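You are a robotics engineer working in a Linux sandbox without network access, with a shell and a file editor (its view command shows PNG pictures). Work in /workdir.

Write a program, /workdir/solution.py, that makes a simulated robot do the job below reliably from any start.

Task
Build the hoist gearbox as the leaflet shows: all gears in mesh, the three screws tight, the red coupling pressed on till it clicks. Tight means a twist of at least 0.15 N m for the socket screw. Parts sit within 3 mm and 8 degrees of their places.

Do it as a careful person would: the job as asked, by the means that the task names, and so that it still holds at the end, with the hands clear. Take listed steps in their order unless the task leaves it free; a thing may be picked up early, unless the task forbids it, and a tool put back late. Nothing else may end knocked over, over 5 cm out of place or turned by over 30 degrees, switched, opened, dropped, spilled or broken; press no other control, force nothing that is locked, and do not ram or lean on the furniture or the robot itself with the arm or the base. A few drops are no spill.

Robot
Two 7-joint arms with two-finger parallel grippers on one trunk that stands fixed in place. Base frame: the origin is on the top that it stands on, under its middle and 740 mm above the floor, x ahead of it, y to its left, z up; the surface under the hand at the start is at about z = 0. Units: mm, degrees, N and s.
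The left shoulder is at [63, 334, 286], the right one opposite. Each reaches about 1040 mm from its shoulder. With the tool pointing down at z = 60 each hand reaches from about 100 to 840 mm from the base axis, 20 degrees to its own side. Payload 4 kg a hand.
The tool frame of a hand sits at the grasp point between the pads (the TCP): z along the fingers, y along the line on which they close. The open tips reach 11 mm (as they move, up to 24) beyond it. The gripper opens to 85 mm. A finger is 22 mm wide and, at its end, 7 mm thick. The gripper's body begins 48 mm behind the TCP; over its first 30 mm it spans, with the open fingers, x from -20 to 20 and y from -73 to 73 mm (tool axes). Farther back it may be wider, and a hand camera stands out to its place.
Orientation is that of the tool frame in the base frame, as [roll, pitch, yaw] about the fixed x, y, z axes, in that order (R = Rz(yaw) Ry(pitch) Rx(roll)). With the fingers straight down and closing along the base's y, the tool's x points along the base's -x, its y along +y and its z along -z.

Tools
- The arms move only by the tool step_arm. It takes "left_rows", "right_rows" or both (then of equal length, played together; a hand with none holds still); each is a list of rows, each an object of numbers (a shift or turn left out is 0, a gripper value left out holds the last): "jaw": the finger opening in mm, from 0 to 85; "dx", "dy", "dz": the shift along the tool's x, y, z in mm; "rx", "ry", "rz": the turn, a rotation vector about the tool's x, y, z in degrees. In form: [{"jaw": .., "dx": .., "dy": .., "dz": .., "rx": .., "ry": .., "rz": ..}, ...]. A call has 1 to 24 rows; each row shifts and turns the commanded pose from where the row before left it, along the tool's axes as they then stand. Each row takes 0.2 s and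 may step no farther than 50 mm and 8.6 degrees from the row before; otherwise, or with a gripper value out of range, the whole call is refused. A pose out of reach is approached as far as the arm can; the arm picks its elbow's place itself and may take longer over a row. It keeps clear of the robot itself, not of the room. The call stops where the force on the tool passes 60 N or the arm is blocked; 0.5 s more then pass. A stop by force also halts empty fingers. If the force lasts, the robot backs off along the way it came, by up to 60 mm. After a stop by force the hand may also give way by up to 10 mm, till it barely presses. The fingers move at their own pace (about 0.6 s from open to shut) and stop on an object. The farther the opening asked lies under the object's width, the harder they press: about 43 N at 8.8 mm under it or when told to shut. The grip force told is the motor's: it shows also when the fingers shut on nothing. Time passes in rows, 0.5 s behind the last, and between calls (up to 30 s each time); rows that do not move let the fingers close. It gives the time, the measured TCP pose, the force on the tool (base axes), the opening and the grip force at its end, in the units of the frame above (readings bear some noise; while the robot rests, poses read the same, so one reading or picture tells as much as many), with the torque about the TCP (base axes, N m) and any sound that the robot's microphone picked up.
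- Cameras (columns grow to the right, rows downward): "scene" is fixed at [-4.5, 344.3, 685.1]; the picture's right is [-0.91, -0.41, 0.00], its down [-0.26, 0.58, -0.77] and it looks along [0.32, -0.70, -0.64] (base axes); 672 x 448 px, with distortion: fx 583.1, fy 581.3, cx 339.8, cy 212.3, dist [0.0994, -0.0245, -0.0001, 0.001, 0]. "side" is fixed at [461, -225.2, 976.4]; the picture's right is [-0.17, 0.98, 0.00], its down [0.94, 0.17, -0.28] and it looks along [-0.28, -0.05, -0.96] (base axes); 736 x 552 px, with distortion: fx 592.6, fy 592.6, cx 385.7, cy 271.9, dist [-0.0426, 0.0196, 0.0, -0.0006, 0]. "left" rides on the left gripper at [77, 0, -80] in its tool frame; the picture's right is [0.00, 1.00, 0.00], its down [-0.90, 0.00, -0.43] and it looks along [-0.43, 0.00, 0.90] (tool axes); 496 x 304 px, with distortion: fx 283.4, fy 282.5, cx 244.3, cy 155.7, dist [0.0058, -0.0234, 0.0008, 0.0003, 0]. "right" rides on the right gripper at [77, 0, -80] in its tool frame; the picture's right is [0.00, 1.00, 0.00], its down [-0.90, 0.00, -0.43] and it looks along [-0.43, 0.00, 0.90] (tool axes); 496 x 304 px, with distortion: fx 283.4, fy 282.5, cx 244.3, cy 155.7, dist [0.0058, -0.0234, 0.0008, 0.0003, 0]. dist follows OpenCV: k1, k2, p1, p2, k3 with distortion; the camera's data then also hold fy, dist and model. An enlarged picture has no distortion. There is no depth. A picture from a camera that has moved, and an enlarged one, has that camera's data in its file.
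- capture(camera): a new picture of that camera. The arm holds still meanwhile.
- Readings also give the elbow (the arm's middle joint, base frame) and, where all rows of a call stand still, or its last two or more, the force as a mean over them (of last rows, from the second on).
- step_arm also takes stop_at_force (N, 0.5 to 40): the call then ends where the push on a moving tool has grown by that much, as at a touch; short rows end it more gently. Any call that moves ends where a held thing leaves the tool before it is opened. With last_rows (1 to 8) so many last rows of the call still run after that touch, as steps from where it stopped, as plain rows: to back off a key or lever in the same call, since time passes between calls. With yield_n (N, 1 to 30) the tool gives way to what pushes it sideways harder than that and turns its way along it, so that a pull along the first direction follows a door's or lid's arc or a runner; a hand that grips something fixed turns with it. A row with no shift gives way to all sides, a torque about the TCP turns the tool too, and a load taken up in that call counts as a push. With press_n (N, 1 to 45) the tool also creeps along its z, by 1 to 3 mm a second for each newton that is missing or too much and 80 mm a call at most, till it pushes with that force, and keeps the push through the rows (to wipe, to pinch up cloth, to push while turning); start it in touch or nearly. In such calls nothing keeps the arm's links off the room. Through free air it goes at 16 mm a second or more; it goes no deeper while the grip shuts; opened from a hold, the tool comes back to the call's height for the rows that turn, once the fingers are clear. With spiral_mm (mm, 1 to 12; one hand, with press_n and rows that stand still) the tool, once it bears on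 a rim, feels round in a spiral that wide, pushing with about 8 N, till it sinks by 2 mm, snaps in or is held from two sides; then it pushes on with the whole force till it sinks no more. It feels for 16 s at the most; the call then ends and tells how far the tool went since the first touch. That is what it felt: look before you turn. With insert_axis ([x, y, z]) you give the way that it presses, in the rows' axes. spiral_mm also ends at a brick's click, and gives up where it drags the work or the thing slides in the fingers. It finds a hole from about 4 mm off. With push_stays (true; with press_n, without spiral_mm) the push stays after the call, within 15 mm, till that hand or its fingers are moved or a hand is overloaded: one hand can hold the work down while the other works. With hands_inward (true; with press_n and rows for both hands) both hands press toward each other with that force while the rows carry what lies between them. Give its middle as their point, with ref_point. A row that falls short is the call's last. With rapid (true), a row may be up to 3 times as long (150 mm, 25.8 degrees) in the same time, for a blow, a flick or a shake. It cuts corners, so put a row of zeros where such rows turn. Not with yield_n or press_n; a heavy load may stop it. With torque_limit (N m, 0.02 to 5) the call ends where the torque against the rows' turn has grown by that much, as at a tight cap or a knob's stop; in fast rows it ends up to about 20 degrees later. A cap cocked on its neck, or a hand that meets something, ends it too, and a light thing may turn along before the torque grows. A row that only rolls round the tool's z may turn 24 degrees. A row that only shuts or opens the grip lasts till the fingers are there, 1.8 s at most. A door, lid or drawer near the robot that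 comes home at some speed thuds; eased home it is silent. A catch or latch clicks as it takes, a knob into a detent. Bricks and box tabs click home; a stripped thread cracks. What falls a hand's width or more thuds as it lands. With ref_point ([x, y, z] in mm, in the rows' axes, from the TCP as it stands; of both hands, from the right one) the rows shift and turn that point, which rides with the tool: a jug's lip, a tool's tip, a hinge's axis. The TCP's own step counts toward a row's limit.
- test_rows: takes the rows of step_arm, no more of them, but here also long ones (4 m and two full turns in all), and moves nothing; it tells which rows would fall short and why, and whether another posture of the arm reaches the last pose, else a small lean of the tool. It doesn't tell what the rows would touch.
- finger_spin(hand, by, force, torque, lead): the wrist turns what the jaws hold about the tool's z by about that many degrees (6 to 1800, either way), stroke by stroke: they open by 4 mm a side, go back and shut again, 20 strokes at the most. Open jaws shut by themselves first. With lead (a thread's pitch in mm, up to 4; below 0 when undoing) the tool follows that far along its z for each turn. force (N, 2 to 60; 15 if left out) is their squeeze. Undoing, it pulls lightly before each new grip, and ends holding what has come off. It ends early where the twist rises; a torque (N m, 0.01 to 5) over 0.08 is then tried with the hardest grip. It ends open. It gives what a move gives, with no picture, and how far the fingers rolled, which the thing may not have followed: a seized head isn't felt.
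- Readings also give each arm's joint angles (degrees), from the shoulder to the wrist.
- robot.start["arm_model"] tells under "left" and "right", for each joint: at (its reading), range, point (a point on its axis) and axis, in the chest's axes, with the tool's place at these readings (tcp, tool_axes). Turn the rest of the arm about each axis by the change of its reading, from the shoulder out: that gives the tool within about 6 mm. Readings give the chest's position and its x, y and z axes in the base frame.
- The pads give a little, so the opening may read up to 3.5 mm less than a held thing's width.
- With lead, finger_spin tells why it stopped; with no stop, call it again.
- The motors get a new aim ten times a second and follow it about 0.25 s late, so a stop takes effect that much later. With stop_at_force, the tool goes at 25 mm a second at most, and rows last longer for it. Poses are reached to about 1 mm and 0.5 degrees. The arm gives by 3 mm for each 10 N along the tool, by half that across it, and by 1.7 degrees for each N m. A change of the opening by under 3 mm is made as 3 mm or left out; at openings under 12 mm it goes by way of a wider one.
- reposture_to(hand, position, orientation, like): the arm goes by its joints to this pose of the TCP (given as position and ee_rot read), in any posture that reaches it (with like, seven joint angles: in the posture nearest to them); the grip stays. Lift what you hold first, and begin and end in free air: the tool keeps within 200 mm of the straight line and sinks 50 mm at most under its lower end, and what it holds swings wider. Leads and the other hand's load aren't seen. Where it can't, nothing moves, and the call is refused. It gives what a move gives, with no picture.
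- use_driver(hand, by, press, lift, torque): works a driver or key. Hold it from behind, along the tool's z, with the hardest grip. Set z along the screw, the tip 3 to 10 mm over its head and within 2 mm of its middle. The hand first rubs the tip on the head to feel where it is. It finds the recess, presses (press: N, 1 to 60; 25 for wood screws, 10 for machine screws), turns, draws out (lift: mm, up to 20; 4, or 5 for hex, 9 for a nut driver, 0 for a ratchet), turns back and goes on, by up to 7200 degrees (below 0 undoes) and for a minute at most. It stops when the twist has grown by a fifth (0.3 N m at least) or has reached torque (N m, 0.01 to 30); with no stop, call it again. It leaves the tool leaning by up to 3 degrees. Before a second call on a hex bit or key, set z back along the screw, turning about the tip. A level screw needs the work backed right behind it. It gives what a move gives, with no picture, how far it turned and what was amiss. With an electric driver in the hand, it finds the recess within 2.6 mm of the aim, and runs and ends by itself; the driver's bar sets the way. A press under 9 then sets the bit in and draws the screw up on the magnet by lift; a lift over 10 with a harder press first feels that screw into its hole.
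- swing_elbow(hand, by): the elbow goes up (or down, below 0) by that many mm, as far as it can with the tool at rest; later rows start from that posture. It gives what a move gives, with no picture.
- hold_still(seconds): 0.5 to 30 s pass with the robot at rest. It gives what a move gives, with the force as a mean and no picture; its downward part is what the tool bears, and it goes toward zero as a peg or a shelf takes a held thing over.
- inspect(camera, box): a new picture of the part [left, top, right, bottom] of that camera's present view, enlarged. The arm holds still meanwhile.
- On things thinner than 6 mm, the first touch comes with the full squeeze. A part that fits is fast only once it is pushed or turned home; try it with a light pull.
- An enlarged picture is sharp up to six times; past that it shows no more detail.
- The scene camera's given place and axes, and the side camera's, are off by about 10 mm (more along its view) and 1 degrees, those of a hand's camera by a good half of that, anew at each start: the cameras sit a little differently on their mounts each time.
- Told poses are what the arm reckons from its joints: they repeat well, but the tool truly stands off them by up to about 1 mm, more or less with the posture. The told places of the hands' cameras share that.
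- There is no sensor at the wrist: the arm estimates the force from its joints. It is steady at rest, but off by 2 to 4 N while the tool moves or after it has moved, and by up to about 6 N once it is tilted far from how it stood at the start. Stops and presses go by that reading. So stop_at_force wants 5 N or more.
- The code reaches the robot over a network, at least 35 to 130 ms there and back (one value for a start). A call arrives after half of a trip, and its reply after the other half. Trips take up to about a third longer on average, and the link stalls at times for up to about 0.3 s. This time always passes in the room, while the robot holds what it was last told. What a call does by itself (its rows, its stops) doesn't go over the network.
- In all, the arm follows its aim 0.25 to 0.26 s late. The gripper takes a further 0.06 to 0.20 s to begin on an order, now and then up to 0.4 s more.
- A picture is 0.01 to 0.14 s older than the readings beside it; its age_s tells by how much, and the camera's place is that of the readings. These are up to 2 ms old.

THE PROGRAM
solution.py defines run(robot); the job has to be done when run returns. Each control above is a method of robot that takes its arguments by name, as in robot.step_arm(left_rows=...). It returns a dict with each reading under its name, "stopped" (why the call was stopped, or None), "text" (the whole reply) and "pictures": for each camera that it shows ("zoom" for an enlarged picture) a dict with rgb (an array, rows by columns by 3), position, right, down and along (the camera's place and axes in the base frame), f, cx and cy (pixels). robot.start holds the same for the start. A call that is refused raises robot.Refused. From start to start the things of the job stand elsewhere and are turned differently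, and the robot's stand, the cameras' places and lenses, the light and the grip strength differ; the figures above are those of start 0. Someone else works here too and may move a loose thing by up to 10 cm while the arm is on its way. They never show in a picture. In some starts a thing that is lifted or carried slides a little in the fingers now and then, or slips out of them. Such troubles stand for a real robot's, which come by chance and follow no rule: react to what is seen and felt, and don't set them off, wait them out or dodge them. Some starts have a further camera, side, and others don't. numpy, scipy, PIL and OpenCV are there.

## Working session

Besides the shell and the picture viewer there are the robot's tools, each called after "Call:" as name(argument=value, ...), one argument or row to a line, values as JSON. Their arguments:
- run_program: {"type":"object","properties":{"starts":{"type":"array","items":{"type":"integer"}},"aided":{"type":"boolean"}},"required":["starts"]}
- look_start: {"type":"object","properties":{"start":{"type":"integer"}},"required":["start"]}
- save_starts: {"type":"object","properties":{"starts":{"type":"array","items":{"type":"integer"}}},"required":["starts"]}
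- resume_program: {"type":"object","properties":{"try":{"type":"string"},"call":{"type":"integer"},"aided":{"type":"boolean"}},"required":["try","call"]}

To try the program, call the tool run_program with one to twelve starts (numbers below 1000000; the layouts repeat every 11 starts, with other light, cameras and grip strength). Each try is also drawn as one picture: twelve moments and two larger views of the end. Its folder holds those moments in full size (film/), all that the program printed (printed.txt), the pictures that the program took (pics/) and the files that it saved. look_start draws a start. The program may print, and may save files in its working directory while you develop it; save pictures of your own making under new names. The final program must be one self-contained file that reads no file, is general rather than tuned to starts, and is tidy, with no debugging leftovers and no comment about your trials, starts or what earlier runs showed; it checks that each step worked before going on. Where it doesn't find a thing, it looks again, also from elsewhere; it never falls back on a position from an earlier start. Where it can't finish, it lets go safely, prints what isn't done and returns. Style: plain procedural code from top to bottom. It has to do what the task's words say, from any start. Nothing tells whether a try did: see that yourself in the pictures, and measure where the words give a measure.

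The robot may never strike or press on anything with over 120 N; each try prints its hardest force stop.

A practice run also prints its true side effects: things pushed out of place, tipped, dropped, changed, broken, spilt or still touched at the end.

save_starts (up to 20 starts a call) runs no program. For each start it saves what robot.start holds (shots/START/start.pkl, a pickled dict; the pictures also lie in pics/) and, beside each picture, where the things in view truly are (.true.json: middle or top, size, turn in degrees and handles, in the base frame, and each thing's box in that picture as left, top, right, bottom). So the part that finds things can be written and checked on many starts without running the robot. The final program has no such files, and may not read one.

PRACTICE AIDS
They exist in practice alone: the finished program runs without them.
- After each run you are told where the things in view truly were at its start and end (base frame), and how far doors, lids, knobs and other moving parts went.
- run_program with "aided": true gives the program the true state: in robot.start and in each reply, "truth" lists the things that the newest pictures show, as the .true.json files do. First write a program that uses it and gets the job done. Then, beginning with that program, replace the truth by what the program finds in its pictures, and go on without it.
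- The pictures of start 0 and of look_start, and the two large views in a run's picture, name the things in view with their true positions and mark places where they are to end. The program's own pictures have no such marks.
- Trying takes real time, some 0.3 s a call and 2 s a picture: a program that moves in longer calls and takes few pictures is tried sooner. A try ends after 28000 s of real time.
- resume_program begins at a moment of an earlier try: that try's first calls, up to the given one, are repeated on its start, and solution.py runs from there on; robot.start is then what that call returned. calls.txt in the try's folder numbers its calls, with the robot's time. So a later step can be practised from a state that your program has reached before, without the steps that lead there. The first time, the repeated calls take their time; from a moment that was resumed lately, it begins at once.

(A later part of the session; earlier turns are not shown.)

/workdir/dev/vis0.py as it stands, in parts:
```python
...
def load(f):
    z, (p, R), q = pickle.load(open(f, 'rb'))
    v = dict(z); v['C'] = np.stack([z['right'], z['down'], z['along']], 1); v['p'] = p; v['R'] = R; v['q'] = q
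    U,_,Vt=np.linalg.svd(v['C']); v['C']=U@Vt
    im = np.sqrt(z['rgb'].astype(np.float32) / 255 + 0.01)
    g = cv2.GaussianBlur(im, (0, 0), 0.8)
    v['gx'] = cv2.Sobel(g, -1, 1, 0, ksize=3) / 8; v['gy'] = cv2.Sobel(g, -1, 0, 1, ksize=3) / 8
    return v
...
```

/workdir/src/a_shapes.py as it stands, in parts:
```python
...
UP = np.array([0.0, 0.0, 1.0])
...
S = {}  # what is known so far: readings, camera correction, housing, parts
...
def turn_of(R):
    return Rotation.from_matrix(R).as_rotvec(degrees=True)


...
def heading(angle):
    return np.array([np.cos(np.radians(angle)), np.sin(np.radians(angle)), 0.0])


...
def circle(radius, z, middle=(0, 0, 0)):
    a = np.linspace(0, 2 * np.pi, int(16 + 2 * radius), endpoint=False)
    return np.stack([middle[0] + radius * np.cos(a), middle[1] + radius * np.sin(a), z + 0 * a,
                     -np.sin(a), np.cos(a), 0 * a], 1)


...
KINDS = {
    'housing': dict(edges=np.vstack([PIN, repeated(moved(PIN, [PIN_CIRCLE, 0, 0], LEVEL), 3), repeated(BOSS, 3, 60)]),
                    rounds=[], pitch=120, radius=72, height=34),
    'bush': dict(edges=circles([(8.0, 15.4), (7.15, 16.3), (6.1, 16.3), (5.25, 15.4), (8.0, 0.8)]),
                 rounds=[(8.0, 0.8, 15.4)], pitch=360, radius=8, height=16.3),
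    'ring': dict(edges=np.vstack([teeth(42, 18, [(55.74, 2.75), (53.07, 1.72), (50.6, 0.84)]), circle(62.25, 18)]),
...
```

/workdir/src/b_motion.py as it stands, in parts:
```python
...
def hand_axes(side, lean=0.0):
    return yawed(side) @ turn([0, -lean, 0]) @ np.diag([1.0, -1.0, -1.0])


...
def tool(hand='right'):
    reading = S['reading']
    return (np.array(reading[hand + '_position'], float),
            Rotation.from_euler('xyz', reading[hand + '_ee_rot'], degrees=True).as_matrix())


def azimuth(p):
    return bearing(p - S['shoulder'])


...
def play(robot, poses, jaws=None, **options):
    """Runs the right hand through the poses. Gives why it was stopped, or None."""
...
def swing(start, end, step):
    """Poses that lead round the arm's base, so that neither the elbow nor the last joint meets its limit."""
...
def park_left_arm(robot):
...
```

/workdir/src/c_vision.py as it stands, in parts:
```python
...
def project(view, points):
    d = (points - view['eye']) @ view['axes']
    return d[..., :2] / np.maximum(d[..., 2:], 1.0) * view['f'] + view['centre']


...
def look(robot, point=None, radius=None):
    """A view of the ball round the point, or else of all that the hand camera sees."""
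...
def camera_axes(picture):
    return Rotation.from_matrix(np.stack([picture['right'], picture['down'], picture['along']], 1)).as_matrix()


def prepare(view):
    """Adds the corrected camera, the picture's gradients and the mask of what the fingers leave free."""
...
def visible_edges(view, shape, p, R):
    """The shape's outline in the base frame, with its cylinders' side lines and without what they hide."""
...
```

```bash
cd /workdir && cat src/c_vision.py && cat dev/hooks.py && cat dev/t_survey.py && head -50 runs/008_start0/printed.txt | cut -c1-300
```

```text
# ---------------------------------------------------------------- seeing
# A view is an enlarged picture of the hand camera with its corrected place (eye) and axes.

def finger_tip(opening):
    """How far the finger tips reach beyond the TCP."""
    return 20.0 - 57 + np.sqrt(57 ** 2 - (opening / 2 - 5.5) ** 2)


def place_camera(view):
    view['eye'] = view['told_eye'] + view['told_axes'] @ S['mount'][:3]
    view['axes'] = view['told_axes'] @ turn(S['mount'][3:])


def project(view, points):
    d = (points - view['eye']) @ view['axes']
    return d[..., :2] / np.maximum(d[..., 2:], 1.0) * view['f'] + view['centre']


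def pixels_per_mm(view, p):
    return view['f'] / max((p - view['eye']) @ view['axes'][:, 2], 50.0)


def sample(image, uv):
    uv = np.clip(uv, -9000, 9000).astype(np.float32)
    return cv2.remap(image, uv[..., 0], uv[..., 1], cv2.INTER_LINEAR)


def look(robot, point=None, radius=None):
    """A view of the ball round the point, or else of all that the hand camera sees."""
    p, R = tool()
    lens = S['lens']
    size = np.array(lens['size'], float)
    box = np.r_[0, 0, size]
    if point is not None:
        wide = dict(lens, told_eye=p + R @ lens['offset'], told_axes=R @ lens['axes'])
        place_camera(wide)
        half = size * np.clip(radius * pixels_per_mm(wide, point) / size[1], 1 / 12, 1 / 2)
        middle = np.clip(project(wide, point), half, size - half)
        box = np.r_[middle - half, middle + half]
    picture = robot.inspect(camera='right', box=[int(round(b)) for b in box])['pictures']['zoom']
    view = dict(rgb=np.asarray(picture['rgb']), f=picture['f'], centre=np.array([picture['cx'], picture['cy']]),
                told_eye=np.array(picture['position'], float), told_axes=camera_axes(picture),
                tool=(p, R), opening=S['reading']['right_opening'])
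    prepare(view)
    return view


def camera_axes(picture):
    return Rotation.from_matrix(np.stack([picture['right'], picture['down'], picture['along']], 1)).as_matrix()


def prepare(view):
    """Adds the corrected camera, the picture's gradients and the mask of what the fingers leave free."""
    place_camera(view)
    view['image'] = np.sqrt(view['rgb'].astype(np.float32) / 255 + 0.01)
    view['gradient'] = np.dstack(gradients(view['image'], max(0.8, view['f'] / 1000)))
    free = np.ones(view['rgb'].shape[:2], np.uint8)
    (p, R), half, tip = view['tool'], view['opening'] / 2, finger_tip(view['opening'])
    for sign, (thick, low, high) in itertools.product((-1, 1), ((8, 0.5, -38), (14, -12, -38), (40, -34, -55))):
        corners = np.array(list(itertools.product((-11.5, 11.5), (sign * half, sign * (half + thick)),
                                                  (tip + low, tip + high))))
        cv2.fillConvexPoly(free, cv2.convexHull(project(view, corners @ R.T + p).round().astype(np.int32)), 0)
    view['free'] = cv2.erode(free, np.ones((5, 5)), borderValue=0).astype(np.float32)


def gradients(image, blur):
    smooth = cv2.GaussianBlur(image, (0, 0), blur)
    return cv2.Sobel(smooth, -1, 1, 0) / 8, cv2.Sobel(smooth, -1, 0, 1) / 8


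def visible_edges(view, shape, p, R):
    """The shape's outline in the base frame, with its cylinders' side lines and without what they hide."""
    eye = R.T @ (view['eye'] - p)
    outline = [shape['edges']]
    for radius, low, high in shape['rounds']:
        if flat(eye) > 1.5 * radius and high - low > 7:
            for sign in (-1, 1):
                foot = radius * heading(bearing(eye) + sign * np.degrees(np.arccos(radius / flat(eye))))
                outline.append(line(foot + low * UP, foot + high * UP, int(3 + (high - low) / 3)))
    outline = np.vstack(outline)
    rays = eye - outline[:, :3]
    shown = np.ones(len(outline), bool)
    for radius, low, high in shape['rounds']:
        limits = np.sort((np.array([[low + 0.05], [high - 0.05]]) - outline[:, 2]) / rays[:, 2], 0).clip(0, 1)
        nearest = np.clip(-(outline[:, :2] * rays[:, :2]).sum(1) / flat(rays) ** 2, *limits)
        shown &= (limits[1] <= limits[0]) | (flat(outline[:, :3] + nearest[:, None] * rays) > radius - 0.1)
    return moved(outline[shown], p, R)


def scan(view, outline, p, R, span, res, yaws):
    """Scores the outline (part frame) at each yaw, shifted in steps of res up to span in the part's own plane."""
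    pad = int(flat(outline).max() / res) + 2
    half = int(span / res) + pad
    size = (2 * half + 1,) * 2
    image = cv2.GaussianBlur(view['image'], (0, 0), max(0.1, 0.4 * res * pixels_per_mm(view, p)))
    lens = np.array([[view['f'], 0, view['centre'][0]], [0, view['f'], view['centre'][1]], [0, 0, 1]])
    scores = np.zeros((len(yaws), *size), np.float32)
    layers = np.round(outline[:, 2] / (2 * res))
    for layer in np.unique(layers):
        part = outline[layers == layer]
        corner = p + R @ [-half * res, -half * res, part[:, 2].mean()] - view['eye']
        plane = lens @ view['axes'].T @ np.stack([R[:, 0] * res, R[:, 1] * res, corner], 1)
        warped, free = (cv2.warpPerspective(im, plane, size, flags=cv2.INTER_LINEAR | cv2.WARP_INVERSE_MAP)
                        for im in (image, view['free']))
        gx, gy = gradients(warped, 0.6)
        weight = cv2.erode(free, np.ones((3, 3))) / ((gx * gx + gy * gy).sum(2) + 0.02 ** 2)
        fields = (gx * gx - gy * gy).sum(2) * weight, (2 * gx * gy).sum(2) * weight
        for score, yaw in zip(scores, yaws):
            turned = moved(part, 0, yawed(yaw))
            columns, rows = np.round(turned[:, :2].T / res + pad).astype(int)
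            for field, wanted in zip(fields, (turned[:, 4] ** 2 - turned[:, 3] ** 2, -2 * turned[:, 3] * turned[:, 4])):
                kernel = np.zeros((2 * pad + 1,) * 2, np.float32)
                np.add.at(kernel, (rows, columns), wanted)
                score += cv2.filter2D(field, -1, kernel, borderType=cv2.BORDER_CONSTANT)
    return scores[:, pad:-pad, pad:-pad] / len(outline)


def search(view, outline, p, R, span, res, yaws, count=1, apart=10.0):
    """The best few poses of a scan, each as (score, position, axes)."""
    scores = scan(view, outline, p, R, span, res, yaws)
    best, middle = scores.max(0), scores.shape[1] // 2
    found = []
    for _ in range(count):
        row, column = np.unravel_index(best.argmax(), best.shape)
        found.append((best[row, column], p + R @ [(column - middle) * res, (row - middle) * res, 0],
                      R @ yawed(yaws[scores[:, row, column].argmax()])))
        cv2.circle(best, (int(column), int(row)), int(apart / res), -1, -1)
    return found


def match(view, outline, reach):
    """Looks across each outline point, up to reach mm, for an edge that runs along it."""
    uv = project(view, outline[:, :3])
    along = project(view, outline[:, :3] + 0.1 * outline[:, 3:]) - uv
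    normal = along[:, ::-1] * [1, -1] / (np.linalg.norm(along, axis=1, keepdims=True) + 1e-9)
    limit = max(1.2, reach * pixels_per_mm(view, outline[:, :3].mean(0)))
    offsets = np.linspace(-limit, limit, 25)
    g = sample(view['gradient'], uv[:, None] + offsets[:, None] * normal[:, None])
    across = np.linalg.norm(g[..., :3] * normal[:, :1, None] + g[..., 3:] * normal[:, 1:, None], axis=2)
    peaks = (across[:, 1:-1] >= across[:, :-2]) & (across[:, 1:-1] > across[:, 2:])
    peaks &= across[:, 1:-1] > np.maximum(0.008, 0.88 * np.linalg.norm(g, axis=2)[:, 1:-1])
    merit = peaks * np.sqrt(across[:, 1:-1]) * np.exp(-(offsets[1:-1] / limit) ** 2)
    shown = sample(view['free'], uv[None])[0] > 0.5
    hit = shown & (merit.max(1) > 0)
    return shown, hit, uv + offsets[1:-1][merit.argmax(1), None] * normal, normal


def misfit(view, points, targets, normals):
    """The points' distances in pixels from their edges, and how these change with the points."""
    uv = project(view, points)
    depth = (points - view['eye']) @ view['axes'][:, 2:]
    slope = np.c_[normals * view['f'], -(normals * (uv - view['centre'])).sum(1)] / depth
    return ((uv - targets) * normals).sum(1), slope @ view['axes'].T


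def robust_step(errors, jacobian, drift, slack, width):
    """A Gauss-Newton step with outliers weighted down; slack says how far each unknown may drift."""
    weights = 1 / (1 + (errors / width) ** 2)
    stiffness = 1 / (np.asarray(slack, float) + 1e-4) ** 2
    return -np.linalg.solve((jacobian.T * weights) @ jacobian + np.diag(stiffness),
                            jacobian.T @ (weights * errors) + stiffness * drift)


def fit(views, shape, p, R, slack, reaches=(1.2, 0.7, 0.45, 0.3)):
    """Refines a pose on the views' edges; slack is for shifts along and turns about the base axes."""
    p0, R0 = p, R
    for reach in reaches:
        pairs = []
        for view in views:
            outline = visible_edges(view, shape, p, R)
            _, hit, targets, normals = match(view, outline, reach)
            pairs.append((view, (outline[hit, :3] - p) @ R, targets[hit], normals[hit]))
        width = max(0.5, 0.4 * reach * pixels_per_mm(views[0], p))
        for _ in range(4):
            errors, jacobian = [], []
            for view, points, targets, normals in pairs:
                error, slope = misfit(view, points @ R.T + p, targets, normals)
                errors.append(error)
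                jacobian.append(np.c_[slope, np.radians(np.cross(points @ R.T, slope))])
            step = robust_step(np.concatenate(errors), np.vstack(jacobian), np.r_[p - p0, turn_of(R @ R0.T)],
                               slack, width)
            p, R = p + step[:3], turn(step[3:]) @ R
    return agreement(views, shape, p, R), p, R


def agreement(views, shape, p, R):
    """The share of the shape's edges that the views bear out; it is low too if little of the shape shows."""
    hits = shown = total = 0
    for view in views:
        outline = visible_edges(view, shape, p, R)
        in_view, hit, _, _ = match(view, outline, 0.25)
        hits, shown, total = hits + hit.sum(), shown + in_view.sum(), total + len(outline)
    return hits / max(shown, 0.5 * total)


def yaws_of(shape, res):
    if shape['pitch'] == 360:
        return [0.0]
    count = int(np.ceil(np.radians(shape['pitch']) * flat(shape['edges']).max() / (1.5 * res)))
    return list(np.linspace(-shape['pitch'] / 2, shape['pitch'] / 2, count, endpoint=False))


# ---- development hooks
import pickle as _pk, time as _time
_look = look
_N = [0]
def look(robot, point=None, radius=None):
    v = _look(robot, point, radius)
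    _pk.dump({k: v[k] for k in ('rgb', 'f', 'centre', 'told_eye', 'told_axes', 'tool', 'opening')} | dict(mount=S['mount'].copy(), point=point), open(f'v{_N[0]:03d}.pkl', 'wb'))
    v['n'] = _N[0]; _N[0] += 1
    return v
def begin(robot):
    S.clear()
    S.update(reading=robot.start, heard=0, mount=np.zeros(6))
    S['shoulder'] = (np.array(robot.start['arm_model']['right']['point'][0]) * [1, 1, 0] + robot.start['chest position'])
    S['aim'] = p, R = tool()
    c = robot.start['pictures']['right']
    S['lens'] = dict(f=c['f'], centre=np.array([c['cx'], c['cy']]), size=c['rgb'].shape[1::-1], offset=R.T @ (c['position'] - p), axes=R.T @ camera_axes(c))
def go(robot, p, R):
    s = play(robot, swing(S['aim'], (p, R), 45))
    e = np.linalg.norm(tool()[0] - p)
    if s or e > 1.5: print('go', p.round(), s, e, S['reading']['right_joint angles'])
def run(robot):
    begin(robot)
    park_left_arm(robot)
    print(S['reading']['left_position'], S['reading']['left_joint angles'])
    base = S['shoulder'] * [1, 1, 0]
    go(robot, base + 330 * heading(-45) + 300 * UP, hand_axes(-45, 12))
    for radius, z, lean, arounds in ((360, 240, 12, (-45, -5, 35, 70)), (190, 190, 0, (95, 45, -10, -65))):
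        for a in arounds:
            go(robot, base + radius * heading(a) + z * UP, hand_axes(a, lean))
            look(robot)
    H = np.array([255, -90, 24.]); a = azimuth(H)
    for twist, lean, d in ((0, 0, 150), (100, 0, 100), (50, -25, 100), (-50, 20, 110), (-100, 0, 100), (0, 0, 70)):
        R = hand_axes(a + twist, lean)
        go(robot, H - d * R[:, 2], R)
        look(robot, H, 88); look(robot, H, 45)
    if robot.start['time_s'] == 0 and abs(robot.start['left_position'][0] - 539.7) < .05:
        P = np.array([255 - 45, -90, 60.])
        for jaw in (0, 16, 42):
            go(robot, P + 20 * UP, hand_axes(90 if jaw else 0)); set_jaws(robot, jaw); move(robot, P - 15 * UP)
            s = move(robot, P - 35 * UP, step=2, stop_at_force=6)
            print(jaw, S['reading']['text'])
            play(robot, [S['aim']] * 3); print(tool()[0], S['reading']['right_wrist_force'])
            move(robot, S['aim'][0] + 10 * UP); print(tool()[0], S['reading']['right_wrist_force'])
[346.3, 495.5, 389.0] [-3.7, 1.8, 28.1, 89.8, -1.0, 88.8, 142.4]
go [247. -48. 115.] None 1.7684843269488693 [80.6, 34.8, 17.8, 105.7, 5.3, 61.2, 33.4]
go [255. -90. 124.] None 2.3622023622035515 [97.0, 25.5, 60.9, 128.2, -33.0, 43.7, -62.5]
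go [255. -90.  94.] None 2.362202362203541 [71.9, 22.7, 26.6, 129.6, -19.2, 31.4, 20.4]
go [210. -90.  80.] None 2.4372115213907843 [88.6, 24.7, 39.5, 135.6, -33.4, 28.9, -22.1]
0 time_s: 54.4
left_position: [346.1, 495.6, 388.9]
left_ee_rot: [180.0, -0.2, -110.8]
left_wrist_force: [1.2, 0.7, 0.0]
left_torque: [-0.21, 0.1, 0.16]
left_opening: 85.3
left_gripper_force: 0.0
left_joint angles: [-3.7, 1.8, 28.0, 89.8, -1.0, 88.7, 142.5]
left_elbow: [76.2, 336.9, 705.8]
right_position: [208.0, -88.8, 39.9]
right_ee_rot: [-179.9, 0.0, 0.3]
right_wrist_force: [-1.9, 0.4, 0.9]
right_torque: [-0.07, -0.18, -0.03]
right_opening: 0.0
right_gripper_force: 35.0
right_joint angles: [80.2, 31.0, 29.4, 137.4, -45.6, 20.8, -10.5]
right_elbow: [102.9, -115.1, 645.2]
right joints allow a turn about the tool's z of: [190.0, -310.0]
chest position: [-0.0, 0.2, 285.8]
chest axes: [[1.0, 0.0, 0.0], [0.0, 1.0, 0.0], [0.0, 0.0, 1.0]]
stopped in row 5 (right hand): the force on the tool changed by as much as was asked; the commanded pose now lies on the row's line, as far along as the tool got
[208.  -88.8  39.9] [-2.0, 0.2, 0.6]
[208.2 -88.8  49.9] [-0.8, 0.6, 0.3]
16 time_s: 63.3
left_position: [346.2, 495.6, 388.9]
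left_ee_rot: [180.0, -0.2, -110.8]
left_wrist_force: [1.4, 0.8, 0.1]
left_torque: [-0.23, 0.11, 0.16]
left_opening: 85.3
left_gripper_force: 0.1
left_joint angles: [-3.7, 1.8, 28.0, 89.8, -1.0, 88.7, 142.5]
left_elbow: [76.0, 337.1, 706.2]
right_position: [209.8, -89.9, 40.1]
right_ee_rot: [179.9, -0.2, 89.9]
right_wrist_force: [-0.1, 0.5, 1.2]
right_torque: [-0.08, 0.17, 0.07]
right_opening: 15.9
right_gripper_force: 0.1
right_joint angles: [63.7, 28.9, 7.9, 136.9, -15.2, 14.8, 47.7]
right_elbow: [154.9, -150.0, 654.0]
right joints allow a turn about the tool's z of: [280.0, -220.0]
chest position: [-0.0, 0.2, 285.8]
chest axes: [[1.0, 0.0, 0.0], [0.0, 1.0, 0.0], [0.0, 0.0, 1.0]]
stopped in row 5 (right hand): the force on the tool changed by as much as was asked; the commanded pose now lies on the row's line, as far along as the tool got
[209.9 -89.6  40.1] [-0.1, 0.7, 1.5]
```

```bash
cd /workdir && cat dev/pk.py dev/mont.py && ls runs/008_start0 | head -40 && python3 - <<'E'
import json
d=json.load(open('shots/0/pics/000_scene.true.json')) if False else None
import glob
print(glob.glob('shots/0/*'), glob.glob('shots/0/pics/*'))
E
```

```text
import sys,pickle
sys.path.insert(0,'/workdir/dev')
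from mont import mont
import os,cv2
out,cols,w=sys.argv[1],int(sys.argv[2]),int(sys.argv[3])
ims=[]
for f in sys.argv[4:]:
    z=pickle.load(open(f,'rb'))
    z=z[0] if isinstance(z,tuple) else z
    im=z['rgb'][:,:,::-1].copy(); cv2.putText(im,os.path.basename(f)[:-4],(4,14),0,.45,(0,255,255),1); ims.append(im)
mont(ims,out,cols,w,int(w*305/496))
import sys,cv2,numpy as np,os
def mont(files,out,cols=3,w=660,h=406,lab=True):
    ims=[]
    for f in files:
        im=cv2.imread(f) if isinstance(f,str) else f
        s=min(w/im.shape[1],h/im.shape[0])
        im=cv2.resize(im,None,fx=s,fy=s,interpolation=cv2.INTER_CUBIC if s>1 else cv2.INTER_AREA)[:h,:w]
        c=np.zeros((h,w,3),np.uint8); c[:im.shape[0],:im.shape[1]]=im
        if lab and isinstance(f,str): cv2.putText(c,os.path.basename(f)[:-4],(4,14),0,.5,(0,255,255),1)
        ims.append(c)
    while len(ims)%cols: ims.append(np.zeros((h,w,3),np.uint8))
    cv2.imwrite(out,np.vstack([np.hstack(ims[i:i+cols]) for i in range(0,len(ims),cols)]))
if __name__=='__main__':
    cols=int(sys.argv[2]); w=int(sys.argv[3])
    mont(sys.argv[4:],sys.argv[1],cols,w,int(w*305/496))
calls.txt
film
film.png
pics
printed.txt
solution.py
v000.pkl
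v001.pkl
v002.pkl
v003.pkl
v004.pkl
v005.pkl
v006.pkl
v007.pkl
v008.pkl
v009.pkl
v010.pkl
v011.pkl
v012.pkl
v013.pkl
v014.pkl
v015.pkl
v016.pkl
v017.pkl
v018.pkl
v019.pkl
['shots/0/start.pkl', 'shots/0/pics'] ['shots/0/pics/000_scene.png', 'shots/0/pics/000_left.json', 'shots/0/pics/000_left.png', 'shots/0/pics/000_side.true.json', 'shots/0/pics/000_scene.json', 'shots/0/pics/000_scene.true.json', 'shots/0/pics/000_right.true.json', 'shots/0/pics/000_right.png', 'shots/0/pics/000_left.true.json', 'shots/0/pics/000_side.json', 'shots/0/pics/000_right.json', 'shots/0/pics/000_side.png']
```

```bash
cd /workdir && python3 - <<'E'
import pickle, numpy as np, cv2
ims=[pickle.load(open(f'runs/008_start0/v{i:03d}.pkl','rb'))['rgb'] for i in range(20)]
ims=[cv2.resize(np.asarray(i),(496,305)) for i in ims]
a=np.vstack([np.hstack(ims[0:4]),np.hstack(ims[4:8]),np.hstack(ims[8:12]),np.hstack(ims[12:16]),np.hstack(ims[16:20])])
cv2.imwrite('v/m008.png',a[...,::-1])
E
```

```text
(no output)
```

View /workdir/v/m008.png

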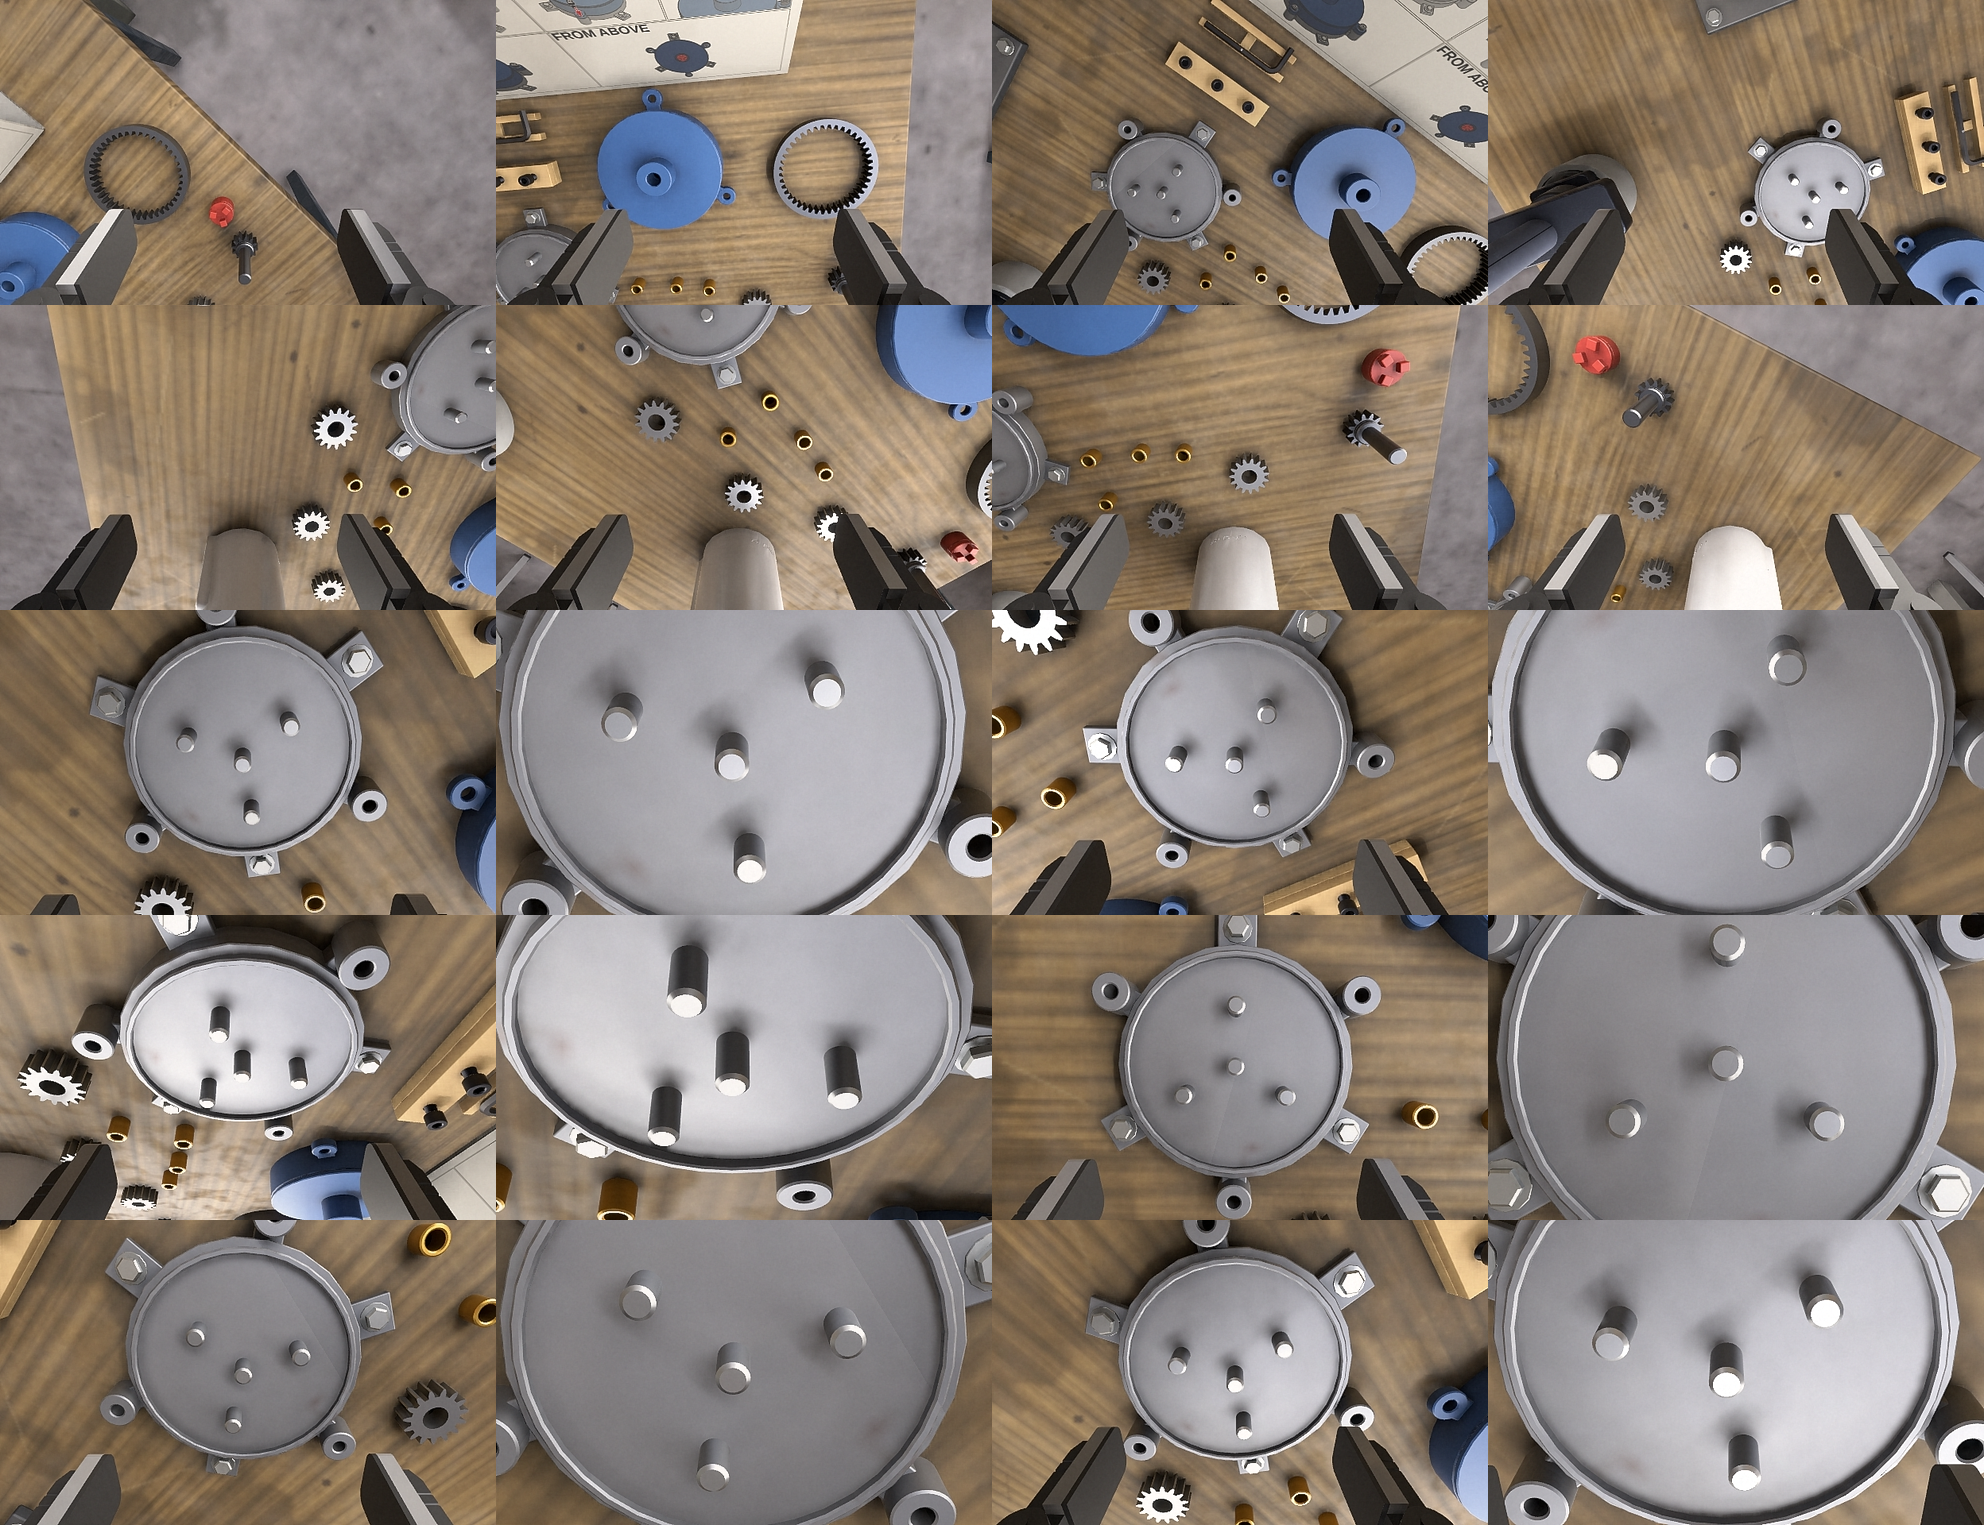

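```bash
cd /workdir && sed -i 's/return 20.0 - 57/return 24.0 - 57/' src/c_vision.py && cat > dev/off.py <<'E'
"""offline helpers"""
import pickle, glob, json, re, time, sys, os
import numpy as np, cv2
ROOT='/workdir/'
for _f in sorted(glob.glob(ROOT+'src/*.py')):
    exec(compile(open(_f).read(), _f, 'exec'))
sys.path.insert(0,ROOT+'dev')
from mont import mont
S['mount']=np.zeros(6)
np.set_printoptions(precision=2, suppress=True, linewidth=160)
def load(run, n, own=False):
    d=glob.glob(ROOT+f'runs/{run:03d}_*')[0] if isinstance(run,int) else run
    v=pickle.load(open(f'{d}/v{n:03d}.pkl','rb'))
    if own: S['mount']=v['mount']
    prepare(v); return v
def draw(v, items=(), scale=2, label=None):
    im=cv2.resize(np.ascontiguousarray(v['rgb'][...,::-1]),None,fx=scale,fy=scale,interpolation=cv2.INTER_CUBIC)
    cols=[(0,255,0),(0,0,255),(255,0,255),(255,255,0),(0,255,255),(255,0,0)]
    for i,(shape,p,R) in enumerate(items):
        shape=KINDS[shape] if isinstance(shape,str) else shape
        uv=(project(v,visible_edges(v,shape,p,R)[:,:3])+.5)*scale-.5
        for u in uv:
            if abs(u).max()<5000: cv2.circle(im,tuple(np.round(u*8).astype(int)),6,cols[i%6],-1,cv2.LINE_AA,3)
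    if label: cv2.putText(im,str(label),(5,22),0,.7,(0,255,255),2)
    return im
def truth(start):
    out={}
    for f in glob.glob(ROOT+f'shots/{start%11}/pics/*.true.json'):
        d=json.load(open(f))
        for t in (d['things'] if isinstance(d,dict) and 'things' in d else d): out[t['name']]=t
    return out
E
python3 - <<'E'
import json
d=json.load(open('/workdir/shots/0/pics/000_scene.true.json'))
print(str(d)[:1200])
E
cat > dev/t_survey.py <<'E'
def begin(robot):
    S.clear()
    S.update(reading=robot.start, heard=0, mount=np.zeros(6))
    S['shoulder'] = (np.array(robot.start['arm_model']['right']['point'][0]) * [1, 1, 0] + robot.start['chest position'])
    S['aim'] = p, R = tool()
    c = robot.start['pictures']['right']
    S['lens'] = dict(f=c['f'], centre=np.array([c['cx'], c['cy']]), size=c['rgb'].shape[1::-1], offset=R.T @ (c['position'] - p), axes=R.T @ camera_axes(c))
def go(robot, p, R):
    s = play(robot, swing(S['aim'], (p, R), 45))
    e = np.linalg.norm(tool()[0] - p)
    LOG.append(f"go {p.round()} {s} {(tool()[0] - p).round(1)} {turn_of(tool()[1] @ R.T).round(1)} {S['reading']['right_joint angles']} {S['reading']['text'].splitlines()[-1]}")
LOG = []
def run(robot):
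    begin(robot)
    park_left_arm(robot)
    base = S['shoulder'] * [1, 1, 0]
    go(robot, base + 330 * heading(-45) + 300 * UP, hand_axes(-45, 12))
    for radius, z, lean, arounds in ((360, 240, 12, (-45, -5, 35, 70)), (190, 190, 0, (95, 45, -10, -65))):
        for a in arounds:
            go(robot, base + radius * heading(a) + z * UP, hand_axes(a, lean))
            look(robot)
    H = np.array([255, -90, 24.]); a = azimuth(H)
    for twist, lean, d in ((0, 0, 150), (100, 0, 100), (50, -25, 100), (-50, 20, 110), (-100, 0, 100), (0, 0, 70)):
        R = hand_axes(a + twist, lean)
        go(robot, H - d * R[:, 2], R)
        look(robot, H, 100)
    open('log.txt', 'w').write('\n'.join(LOG))
E
cat src/a_shapes.py src/b_motion.py src/c_vision.py dev/hooks.py dev/t_survey.py > solution.py
```

```text
{'time_s': 0.0, 'things': [{'name': 'bronze bush', 'centre': [171.0, -205.0, 8.0], 'size': [16.0, 15.0, 16.0], 'yaw': -59.0, 'tilt': 0, 'foot_top_z': [0.0, 17.0], 'box': [376, 303, 387, 318]}, {'name': 'bronze bush', 'centre': [225.0, -207.0, 8.0], 'size': [16.0, 15.0, 16.0], 'yaw': -126.0, 'tilt': 0, 'foot_top_z': [0.0, 17.0], 'box': [343, 291, 354, 306]}, {'name': 'bronze bush', 'centre': [214.0, -304.0, 8.0], 'size': [16.0, 15.0, 16.0], 'yaw': -116.0, 'tilt': 0, 'foot_top_z': [0.0, 17.0], 'box': [373, 253, 383, 266]}, {'name': 'bronze bush', 'centre': [222.0, -260.0, 8.0], 'size': [16.0, 15.0, 16.0], 'yaw': -102.0, 'tilt': 0, 'foot_top_z': [0.0, 17.0], 'box': [358, 269, 369, 283]}, {'name': 'planet gear', 'centre': [136.0, -145.0, 8.0], 'size': [42.0, 42.0, 16.0], 'yaw': -75.0, 'tilt': 0, 'foot_top_z': [0.0, 16.0], 'box': [374, 333, 405, 366]}, {'name': 'planet gear', 'centre': [135.0, -263.0, 8.0], 'size': [42.0, 42.0, 16.0], 'yaw': -94.0, 'tilt': 0, 'foot_top_z': [0.0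, 16.0], 'box': [403, 278, 430, 306]}, {'name': 'planet gear', 'centre': [179.0, -367.0, 8.0], 'size': [42.0, 42.0, 16.0], 'yaw': -65.0, 'tilt': 0, 'foot_top_z': [0.0, 16.0], 'box': [398, 231, 423, 254]}, {'name':
```

Call:
run_program(
  starts=[2,3,4,5,6,7],
)

```text
start 2: the program ran to its end; ended at 44 s after 30 calls; force stops 0; side effects: none; picture: runs/009_start2/film.png
truly, at the start (base frame, mm): bronze bush middle [252.0, -228.0, 8.0], turned -101.0 degrees; bronze bush middle [144.0, -215.0, 8.0], turned -67.0 degrees; bronze bush middle [233.0, -333.0, 8.0], turned -88.0 degrees; bronze bush middle [231.0, -376.0, 8.0], turned -120.0 degrees; planet gear middle [77.0, -105.0, 8.0], turned -89.0 degrees; planet gear middle [199.0, -222.0, 8.0], turned -66.0 degrees; planet gear middle [181.0, -320.0, 8.0], turned -72.0 degrees; sun gear shaft middle [125.0, -476.0, 38.0], turned -109.0 degrees; ring gear middle [377.0, -463.0, 9.0], turned -103.0 degrees; gearbox cover middle [384.0, -280.0, 27.0], turned -30.0 degrees; socket screw middle [395.0, -35.0, 22.0], turned -90.0 degrees; socket screw middle [395.0, -75.0, 22.0], turned -90.0 degrees; socket screw middle [395.0, -115.0, 22.0], turned -90.0 degrees; drive coupling middle [232.0, -488.0, 15.0], turned -81.0 degrees; hex key middle [455.0, -75.0, 13.0], turned -90.0 degrees; leaflet middle [586.0, -206.0, 133.0], turned -89.0 degrees
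truly, at the end (base frame, mm): bronze bush middle [252.0, -228.0, 8.0], turned -101.0 degrees; bronze bush middle [144.0, -215.0, 8.0], turned -67.0 degrees; bronze bush middle [233.0, -333.0, 8.0], turned -88.0 degrees; bronze bush middle [231.0, -376.0, 8.0], turned -120.0 degrees; planet gear middle [77.0, -105.0, 8.0], turned -89.0 degrees; planet gear middle [199.0, -222.0, 8.0], turned -66.0 degrees; planet gear middle [181.0, -320.0, 8.0], turned -72.0 degrees; sun gear shaft middle [125.0, -476.0, 38.0], turned -109.0 degrees; ring gear middle [377.0, -463.0, 9.0], turned -103.0 degrees; gearbox cover middle [384.0, -280.0, 27.0], turned -30.0 degrees; socket screw middle [395.0, -35.0, 22.0], turned -90.0 degrees; socket screw middle [395.0, -75.0, 22.0], turned -90.0 degrees; socket screw middle [395.0, -115.0, 22.0], turned -90.0 degrees; drive coupling middle [232.0, -488.0, 15.0], turned -81.0 degrees; hex key middle [455.0, -75.0, 13.0], turned -90.0 degrees; thrust washer middle [420.0, 145.0, 12.0], turned -90.0 degrees

start 3: the program ran to its end; ended at 48 s after 30 calls; force stops 0; side effects: none; picture: runs/009_start3/film.png
truly, at the start (base frame, mm): bronze bush middle [174.0, -243.0, 8.0], turned -89.0 degrees; bronze bush middle [212.0, -237.0, 8.0], turned -118.0 degrees; bronze bush middle [209.0, -318.0, 8.0], turned -92.0 degrees; bronze bush middle [258.0, -355.0, 8.0], turned -75.0 degrees; planet gear middle [106.0, -130.0, 8.0], turned -117.0 degrees; planet gear middle [125.0, -206.0, 8.0], turned -84.0 degrees; planet gear middle [144.0, -302.0, 8.0], turned -91.0 degrees; sun gear shaft middle [69.0, -458.0, 38.0], turned -94.0 degrees; ring gear middle [401.0, -485.0, 9.0], turned -94.0 degrees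; gearbox cover middle [384.0, -280.0, 27.0], turned -30.0 degrees; socket screw middle [395.0, -35.0, 22.0], turned -90.0 degrees; socket screw middle [395.0, -75.0, 22.0], turned -90.0 degrees; socket screw middle [395.0, -115.0, 22.0], turned -90.0 degrees; drive coupling middle [275.0, -441.0, 15.0], turned -73.0 degrees; leaflet middle [584.0, -215.0, 133.0], turned -90.0 degrees; hex key middle [455.0, -75.0, 13.0], turned -90.0 degrees
truly, at the end (base frame, mm): bronze bush middle [174.0, -243.0, 8.0], turned -89.0 degrees; bronze bush middle [212.0, -237.0, 8.0], turned -118.0 degrees; bronze bush middle [209.0, -318.0, 8.0], turned -92.0 degrees; bronze bush middle [258.0, -355.0, 8.0], turned -75.0 degrees; planet gear middle [106.0, -130.0, 8.0], turned -117.0 degrees; planet gear middle [125.0, -206.0, 8.0], turned -84.0 degrees; planet gear middle [144.0, -302.0, 8.0], turned -91.0 degrees; sun gear shaft middle [69.0, -458.0, 38.0], turned -94.0 degrees; ring gear middle [401.0, -485.0, 9.0], turned -94.0 degrees; gearbox cover middle [384.0, -280.0, 27.0], turned -30.0 degrees; socket screw middle [395.0, -35.0, 22.0], turned -90.0 degrees; socket screw middle [395.0, -75.0, 22.0], turned -90.0 degrees; socket screw middle [395.0, -115.0, 22.0], turned -90.0 degrees; drive coupling middle [275.0, -441.0, 15.0], turned -73.0 degrees; hex key middle [455.0, -75.0, 13.0], turned -90.0 degrees; thrust washer middle [420.0, 145.0, 12.0], turned -90.0 degrees

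start 4: the program ran to its end; ended at 47 s after 30 calls; force stops 0; side effects: none; picture: runs/009_start4/film.png
truly, at the start (base frame, mm): bronze bush middle [182.0, -167.0, 8.0], turned -115.0 degrees; bronze bush middle [158.0, -299.0, 8.0], turned -71.0 degrees; bronze bush middle [252.0, -332.0, 8.0], turned -69.0 degrees; bronze bush middle [259.0, -395.0, 8.0], turned -102.0 degrees; planet gear middle [83.0, -121.0, 8.0], turned -54.0 degrees; planet gear middle [212.0, -243.0, 8.0], turned -83.0 degrees; planet gear middle [204.0, -389.0, 8.0], turned -62.0 degrees; sun gear shaft middle [207.0, -499.0, 38.0], turned -78.0 degrees; ring gear middle [386.0, -459.0, 9.0], turned -94.0 degrees; gearbox cover middle [384.0, -280.0, 27.0], turned -30.0 degrees; socket screw middle [395.0, -35.0, 22.0], turned -90.0 degrees; socket screw middle [395.0, -75.0, 22.0], turned -90.0 degrees; socket screw middle [395.0, -115.0, 22.0], turned -90.0 degrees; drive coupling middle [150.0, -469.0, 15.0], turned -119.0 degrees; leaflet middle [584.0, -215.0, 133.0], turned -90.0 degrees; hex key middle [455.0, -75.0, 13.0], turned -90.0 degrees
truly, at the end (base frame, mm): bronze bush middle [182.0, -167.0, 8.0], turned -115.0 degrees; bronze bush middle [158.0, -299.0, 8.0], turned -71.0 degrees; bronze bush middle [252.0, -332.0, 8.0], turned -69.0 degrees; bronze bush middle [259.0, -395.0, 8.0], turned -102.0 degrees; planet gear middle [83.0, -121.0, 8.0], turned -54.0 degrees; planet gear middle [212.0, -243.0, 8.0], turned -83.0 degrees; planet gear middle [204.0, -389.0, 8.0], turned -62.0 degrees; sun gear shaft middle [207.0, -499.0, 38.0], turned -78.0 degrees; ring gear middle [386.0, -459.0, 9.0], turned -94.0 degrees; gearbox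 cover middle [384.0, -280.0, 27.0], turned -30.0 degrees; socket screw middle [395.0, -35.0, 22.0], turned -90.0 degrees; socket screw middle [395.0, -75.0, 22.0], turned -90.0 degrees; socket screw middle [395.0, -115.0, 22.0], turned -90.0 degrees; drive coupling middle [150.0, -469.0, 15.0], turned -119.0 degrees; hex key middle [455.0, -75.0, 13.0], turned -90.0 degrees; thrust washer middle [420.0, 145.0, 12.0], turned -90.0 degrees

start 5: the program ran to its end; ended at 46 s after 30 calls; force stops 0; side effects: none; picture: runs/009_start5/film.png
truly, at the start (base frame, mm): bronze bush middle [217.0, -247.0, 8.0], turned -73.0 degrees; bronze bush middle [254.0, -261.0, 8.0], turned -115.0 degrees; bronze bush middle [192.0, -202.0, 8.0], turned -95.0 degrees; bronze bush middle [198.0, -395.0, 8.0], turned -95.0 degrees; planet gear middle [59.0, -104.0, 8.0], turned -76.0 degrees; planet gear middle [101.0, -235.0, 8.0], turned -91.0 degrees; planet gear middle [210.0, -333.0, 8.0], turned -65.0 degrees; sun gear shaft middle [91.0, -422.0, 38.0], turned -119.0 degrees; ring gear middle [403.0, -467.0, 9.0], turned -89.0 degrees; gearbox cover middle [384.0, -280.0, 27.0], turned -30.0 degrees; socket screw middle [395.0, -35.0, 22.0], turned -90.0 degrees; socket screw middle [395.0, -75.0, 22.0], turned -90.0 degrees; socket screw middle [395.0, -115.0, 22.0], turned -90.0 degrees; drive coupling middle [237.0, -497.0, 15.0], turned -65.0 degrees; hex key middle [455.0, -75.0, 13.0], turned -90.0 degrees; thrust washer middle [420.0, 145.0, 12.0], turned -90.0 degrees
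truly, at the end (base frame, mm): bronze bush middle [217.0, -247.0, 8.0], turned -73.0 degrees; bronze bush middle [254.0, -261.0, 8.0], turned -115.0 degrees; bronze bush middle [192.0, -202.0, 8.0], turned -95.0 degrees; bronze bush middle [198.0, -395.0, 8.0], turned -95.0 degrees; planet gear middle [59.0, -104.0, 8.0], turned -76.0 degrees; planet gear middle [101.0, -235.0, 8.0], turned -91.0 degrees; planet gear middle [210.0, -333.0, 8.0], turned -65.0 degrees; sun gear shaft middle [91.0, -422.0, 38.0], turned -119.0 degrees; ring gear middle [403.0, -467.0, 9.0], turned -89.0 degrees; gearbox cover middle [384.0, -280.0, 27.0], turned -30.0 degrees; socket screw middle [395.0, -35.0, 22.0], turned -90.0 degrees; socket screw middle [395.0, -75.0, 22.0], turned -90.0 degrees; socket screw middle [395.0, -115.0, 22.0], turned -90.0 degrees; drive coupling middle [237.0, -497.0, 15.0], turned -65.0 degrees; hex key middle [455.0, -75.0, 13.0], turned -90.0 degrees; thrust washer middle [420.0, 145.0, 12.0], turned -90.0 degrees

start 6: the program ran to its end; ended at 46 s after 30 calls; force stops 0; side effects: none; picture: runs/009_start6/film.png
truly, at the start (base frame, mm): bronze bush middle [220.0, -187.0, 8.0], turned -61.0 degrees; bronze bush middle [212.0, -313.0, 8.0], turned -87.0 degrees; bronze bush middle [217.0, -274.0, 8.0], turned -80.0 degrees; bronze bush middle [157.0, -269.0, 8.0], turned -55.0 degrees; planet gear middle [76.0, -102.0, 8.0], turned -121.0 degrees; planet gear middle [117.0, -191.0, 8.0], turned -41.0 degrees; planet gear middle [182.0, -363.0, 8.0], turned -98.0 degrees; sun gear shaft middle [193.0, -501.0, 38.0], turned -89.0 degrees; ring gear middle [361.0, -486.0, 9.0], turned -90.0 degrees; gearbox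 cover middle [384.0, -280.0, 27.0], turned -30.0 degrees; socket screw middle [395.0, -35.0, 22.0], turned -90.0 degrees; socket screw middle [395.0, -75.0, 22.0], turned -90.0 degrees; socket screw middle [395.0, -115.0, 22.0], turned -90.0 degrees; drive coupling middle [155.0, -424.0, 15.0], turned -107.0 degrees; leaflet middle [584.0, -215.0, 133.0], turned -90.0 degrees; hex key middle [455.0, -75.0, 13.0], turned -90.0 degrees
truly, at the end (base frame, mm): bronze bush middle [220.0, -187.0, 8.0], turned -61.0 degrees; bronze bush middle [212.0, -313.0, 8.0], turned -87.0 degrees; bronze bush middle [217.0, -274.0, 8.0], turned -80.0 degrees; bronze bush middle [157.0, -269.0, 8.0], turned -55.0 degrees; planet gear middle [76.0, -102.0, 8.0], turned -121.0 degrees; planet gear middle [117.0, -191.0, 8.0], turned -41.0 degrees; planet gear middle [182.0, -363.0, 8.0], turned -98.0 degrees; sun gear shaft middle [193.0, -501.0, 38.0], turned -89.0 degrees; ring gear middle [361.0, -486.0, 9.0], turned -90.0 degrees; gearbox cover middle [384.0, -280.0, 27.0], turned -30.0 degrees; socket screw middle [395.0, -35.0, 22.0], turned -90.0 degrees; socket screw middle [395.0, -75.0, 22.0], turned -90.0 degrees; socket screw middle [395.0, -115.0, 22.0], turned -90.0 degrees; drive coupling middle [155.0, -424.0, 15.0], turned -107.0 degrees; hex key middle [455.0, -75.0, 13.0], turned -90.0 degrees; thrust washer middle [420.0, 145.0, 12.0], turned -90.0 degrees

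start 7: the program ran to its end; ended at 45 s after 30 calls; force stops 0; side effects: none; picture: runs/009_start7/film.png
truly, at the start (base frame, mm): bronze bush middle [175.0, -223.0, 8.0], turned -116.0 degrees; bronze bush middle [251.0, -205.0, 8.0], turned -97.0 degrees; bronze bush middle [247.0, -307.0, 8.0], turned -115.0 degrees; bronze bush middle [280.0, -409.0, 8.0], turned -111.0 degrees; planet gear middle [111.0, -146.0, 8.0], turned -67.0 degrees; planet gear middle [187.0, -302.0, 8.0], turned -44.0 degrees; planet gear middle [171.0, -409.0, 8.0], turned -54.0 degrees; sun gear shaft middle [81.0, -452.0, 38.0], turned -71.0 degrees; ring gear middle [402.0, -449.0, 9.0], turned -88.0 degrees; gearbox cover middle [384.0, -280.0, 27.0], turned -30.0 degrees; socket screw middle [395.0, -35.0, 22.0], turned -90.0 degrees; socket screw middle [395.0, -75.0, 22.0], turned -90.0 degrees; socket screw middle [395.0, -115.0, 22.0], turned -90.0 degrees; drive coupling middle [238.0, -455.0, 15.0], turned -119.0 degrees; hex key middle [455.0, -75.0, 13.0], turned -90.0 degrees; leaflet middle [584.0, -215.0, 133.0], turned -90.0 degrees
truly, at the end (base frame, mm): bronze bush middle [175.0, -223.0, 8.0], turned -116.0 degrees; bronze bush middle [251.0, -205.0, 8.0], turned -97.0 degrees; bronze bush middle [247.0, -307.0, 8.0], turned -115.0 degrees; bronze bush middle [280.0, -409.0, 8.0], turned -111.0 degrees; planet gear middle [111.0, -146.0, 8.0], turned -67.0 degrees; planet gear middle [187.0, -302.0, 8.0], turned -44.0 degrees; planet gear middle [171.0, -409.0, 8.0], turned -54.0 degrees; sun gear shaft middle [81.0, -452.0, 38.0], turned -71.0 degrees; ring gear middle [402.0, -449.0, 9.0], turned -88.0 degrees; gearbox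 cover middle [384.0, -280.0, 27.0], turned -30.0 degrees; socket screw middle [395.0, -35.0, 22.0], turned -90.0 degrees; socket screw middle [395.0, -75.0, 22.0], turned -90.0 degrees; socket screw middle [395.0, -115.0, 22.0], turned -90.0 degrees; drive coupling middle [238.0, -455.0, 15.0], turned -119.0 degrees; hex key middle [455.0, -75.0, 13.0], turned -90.0 degrees; thrust washer middle [420.0, 145.0, 12.0], turned -90.0 degrees
```

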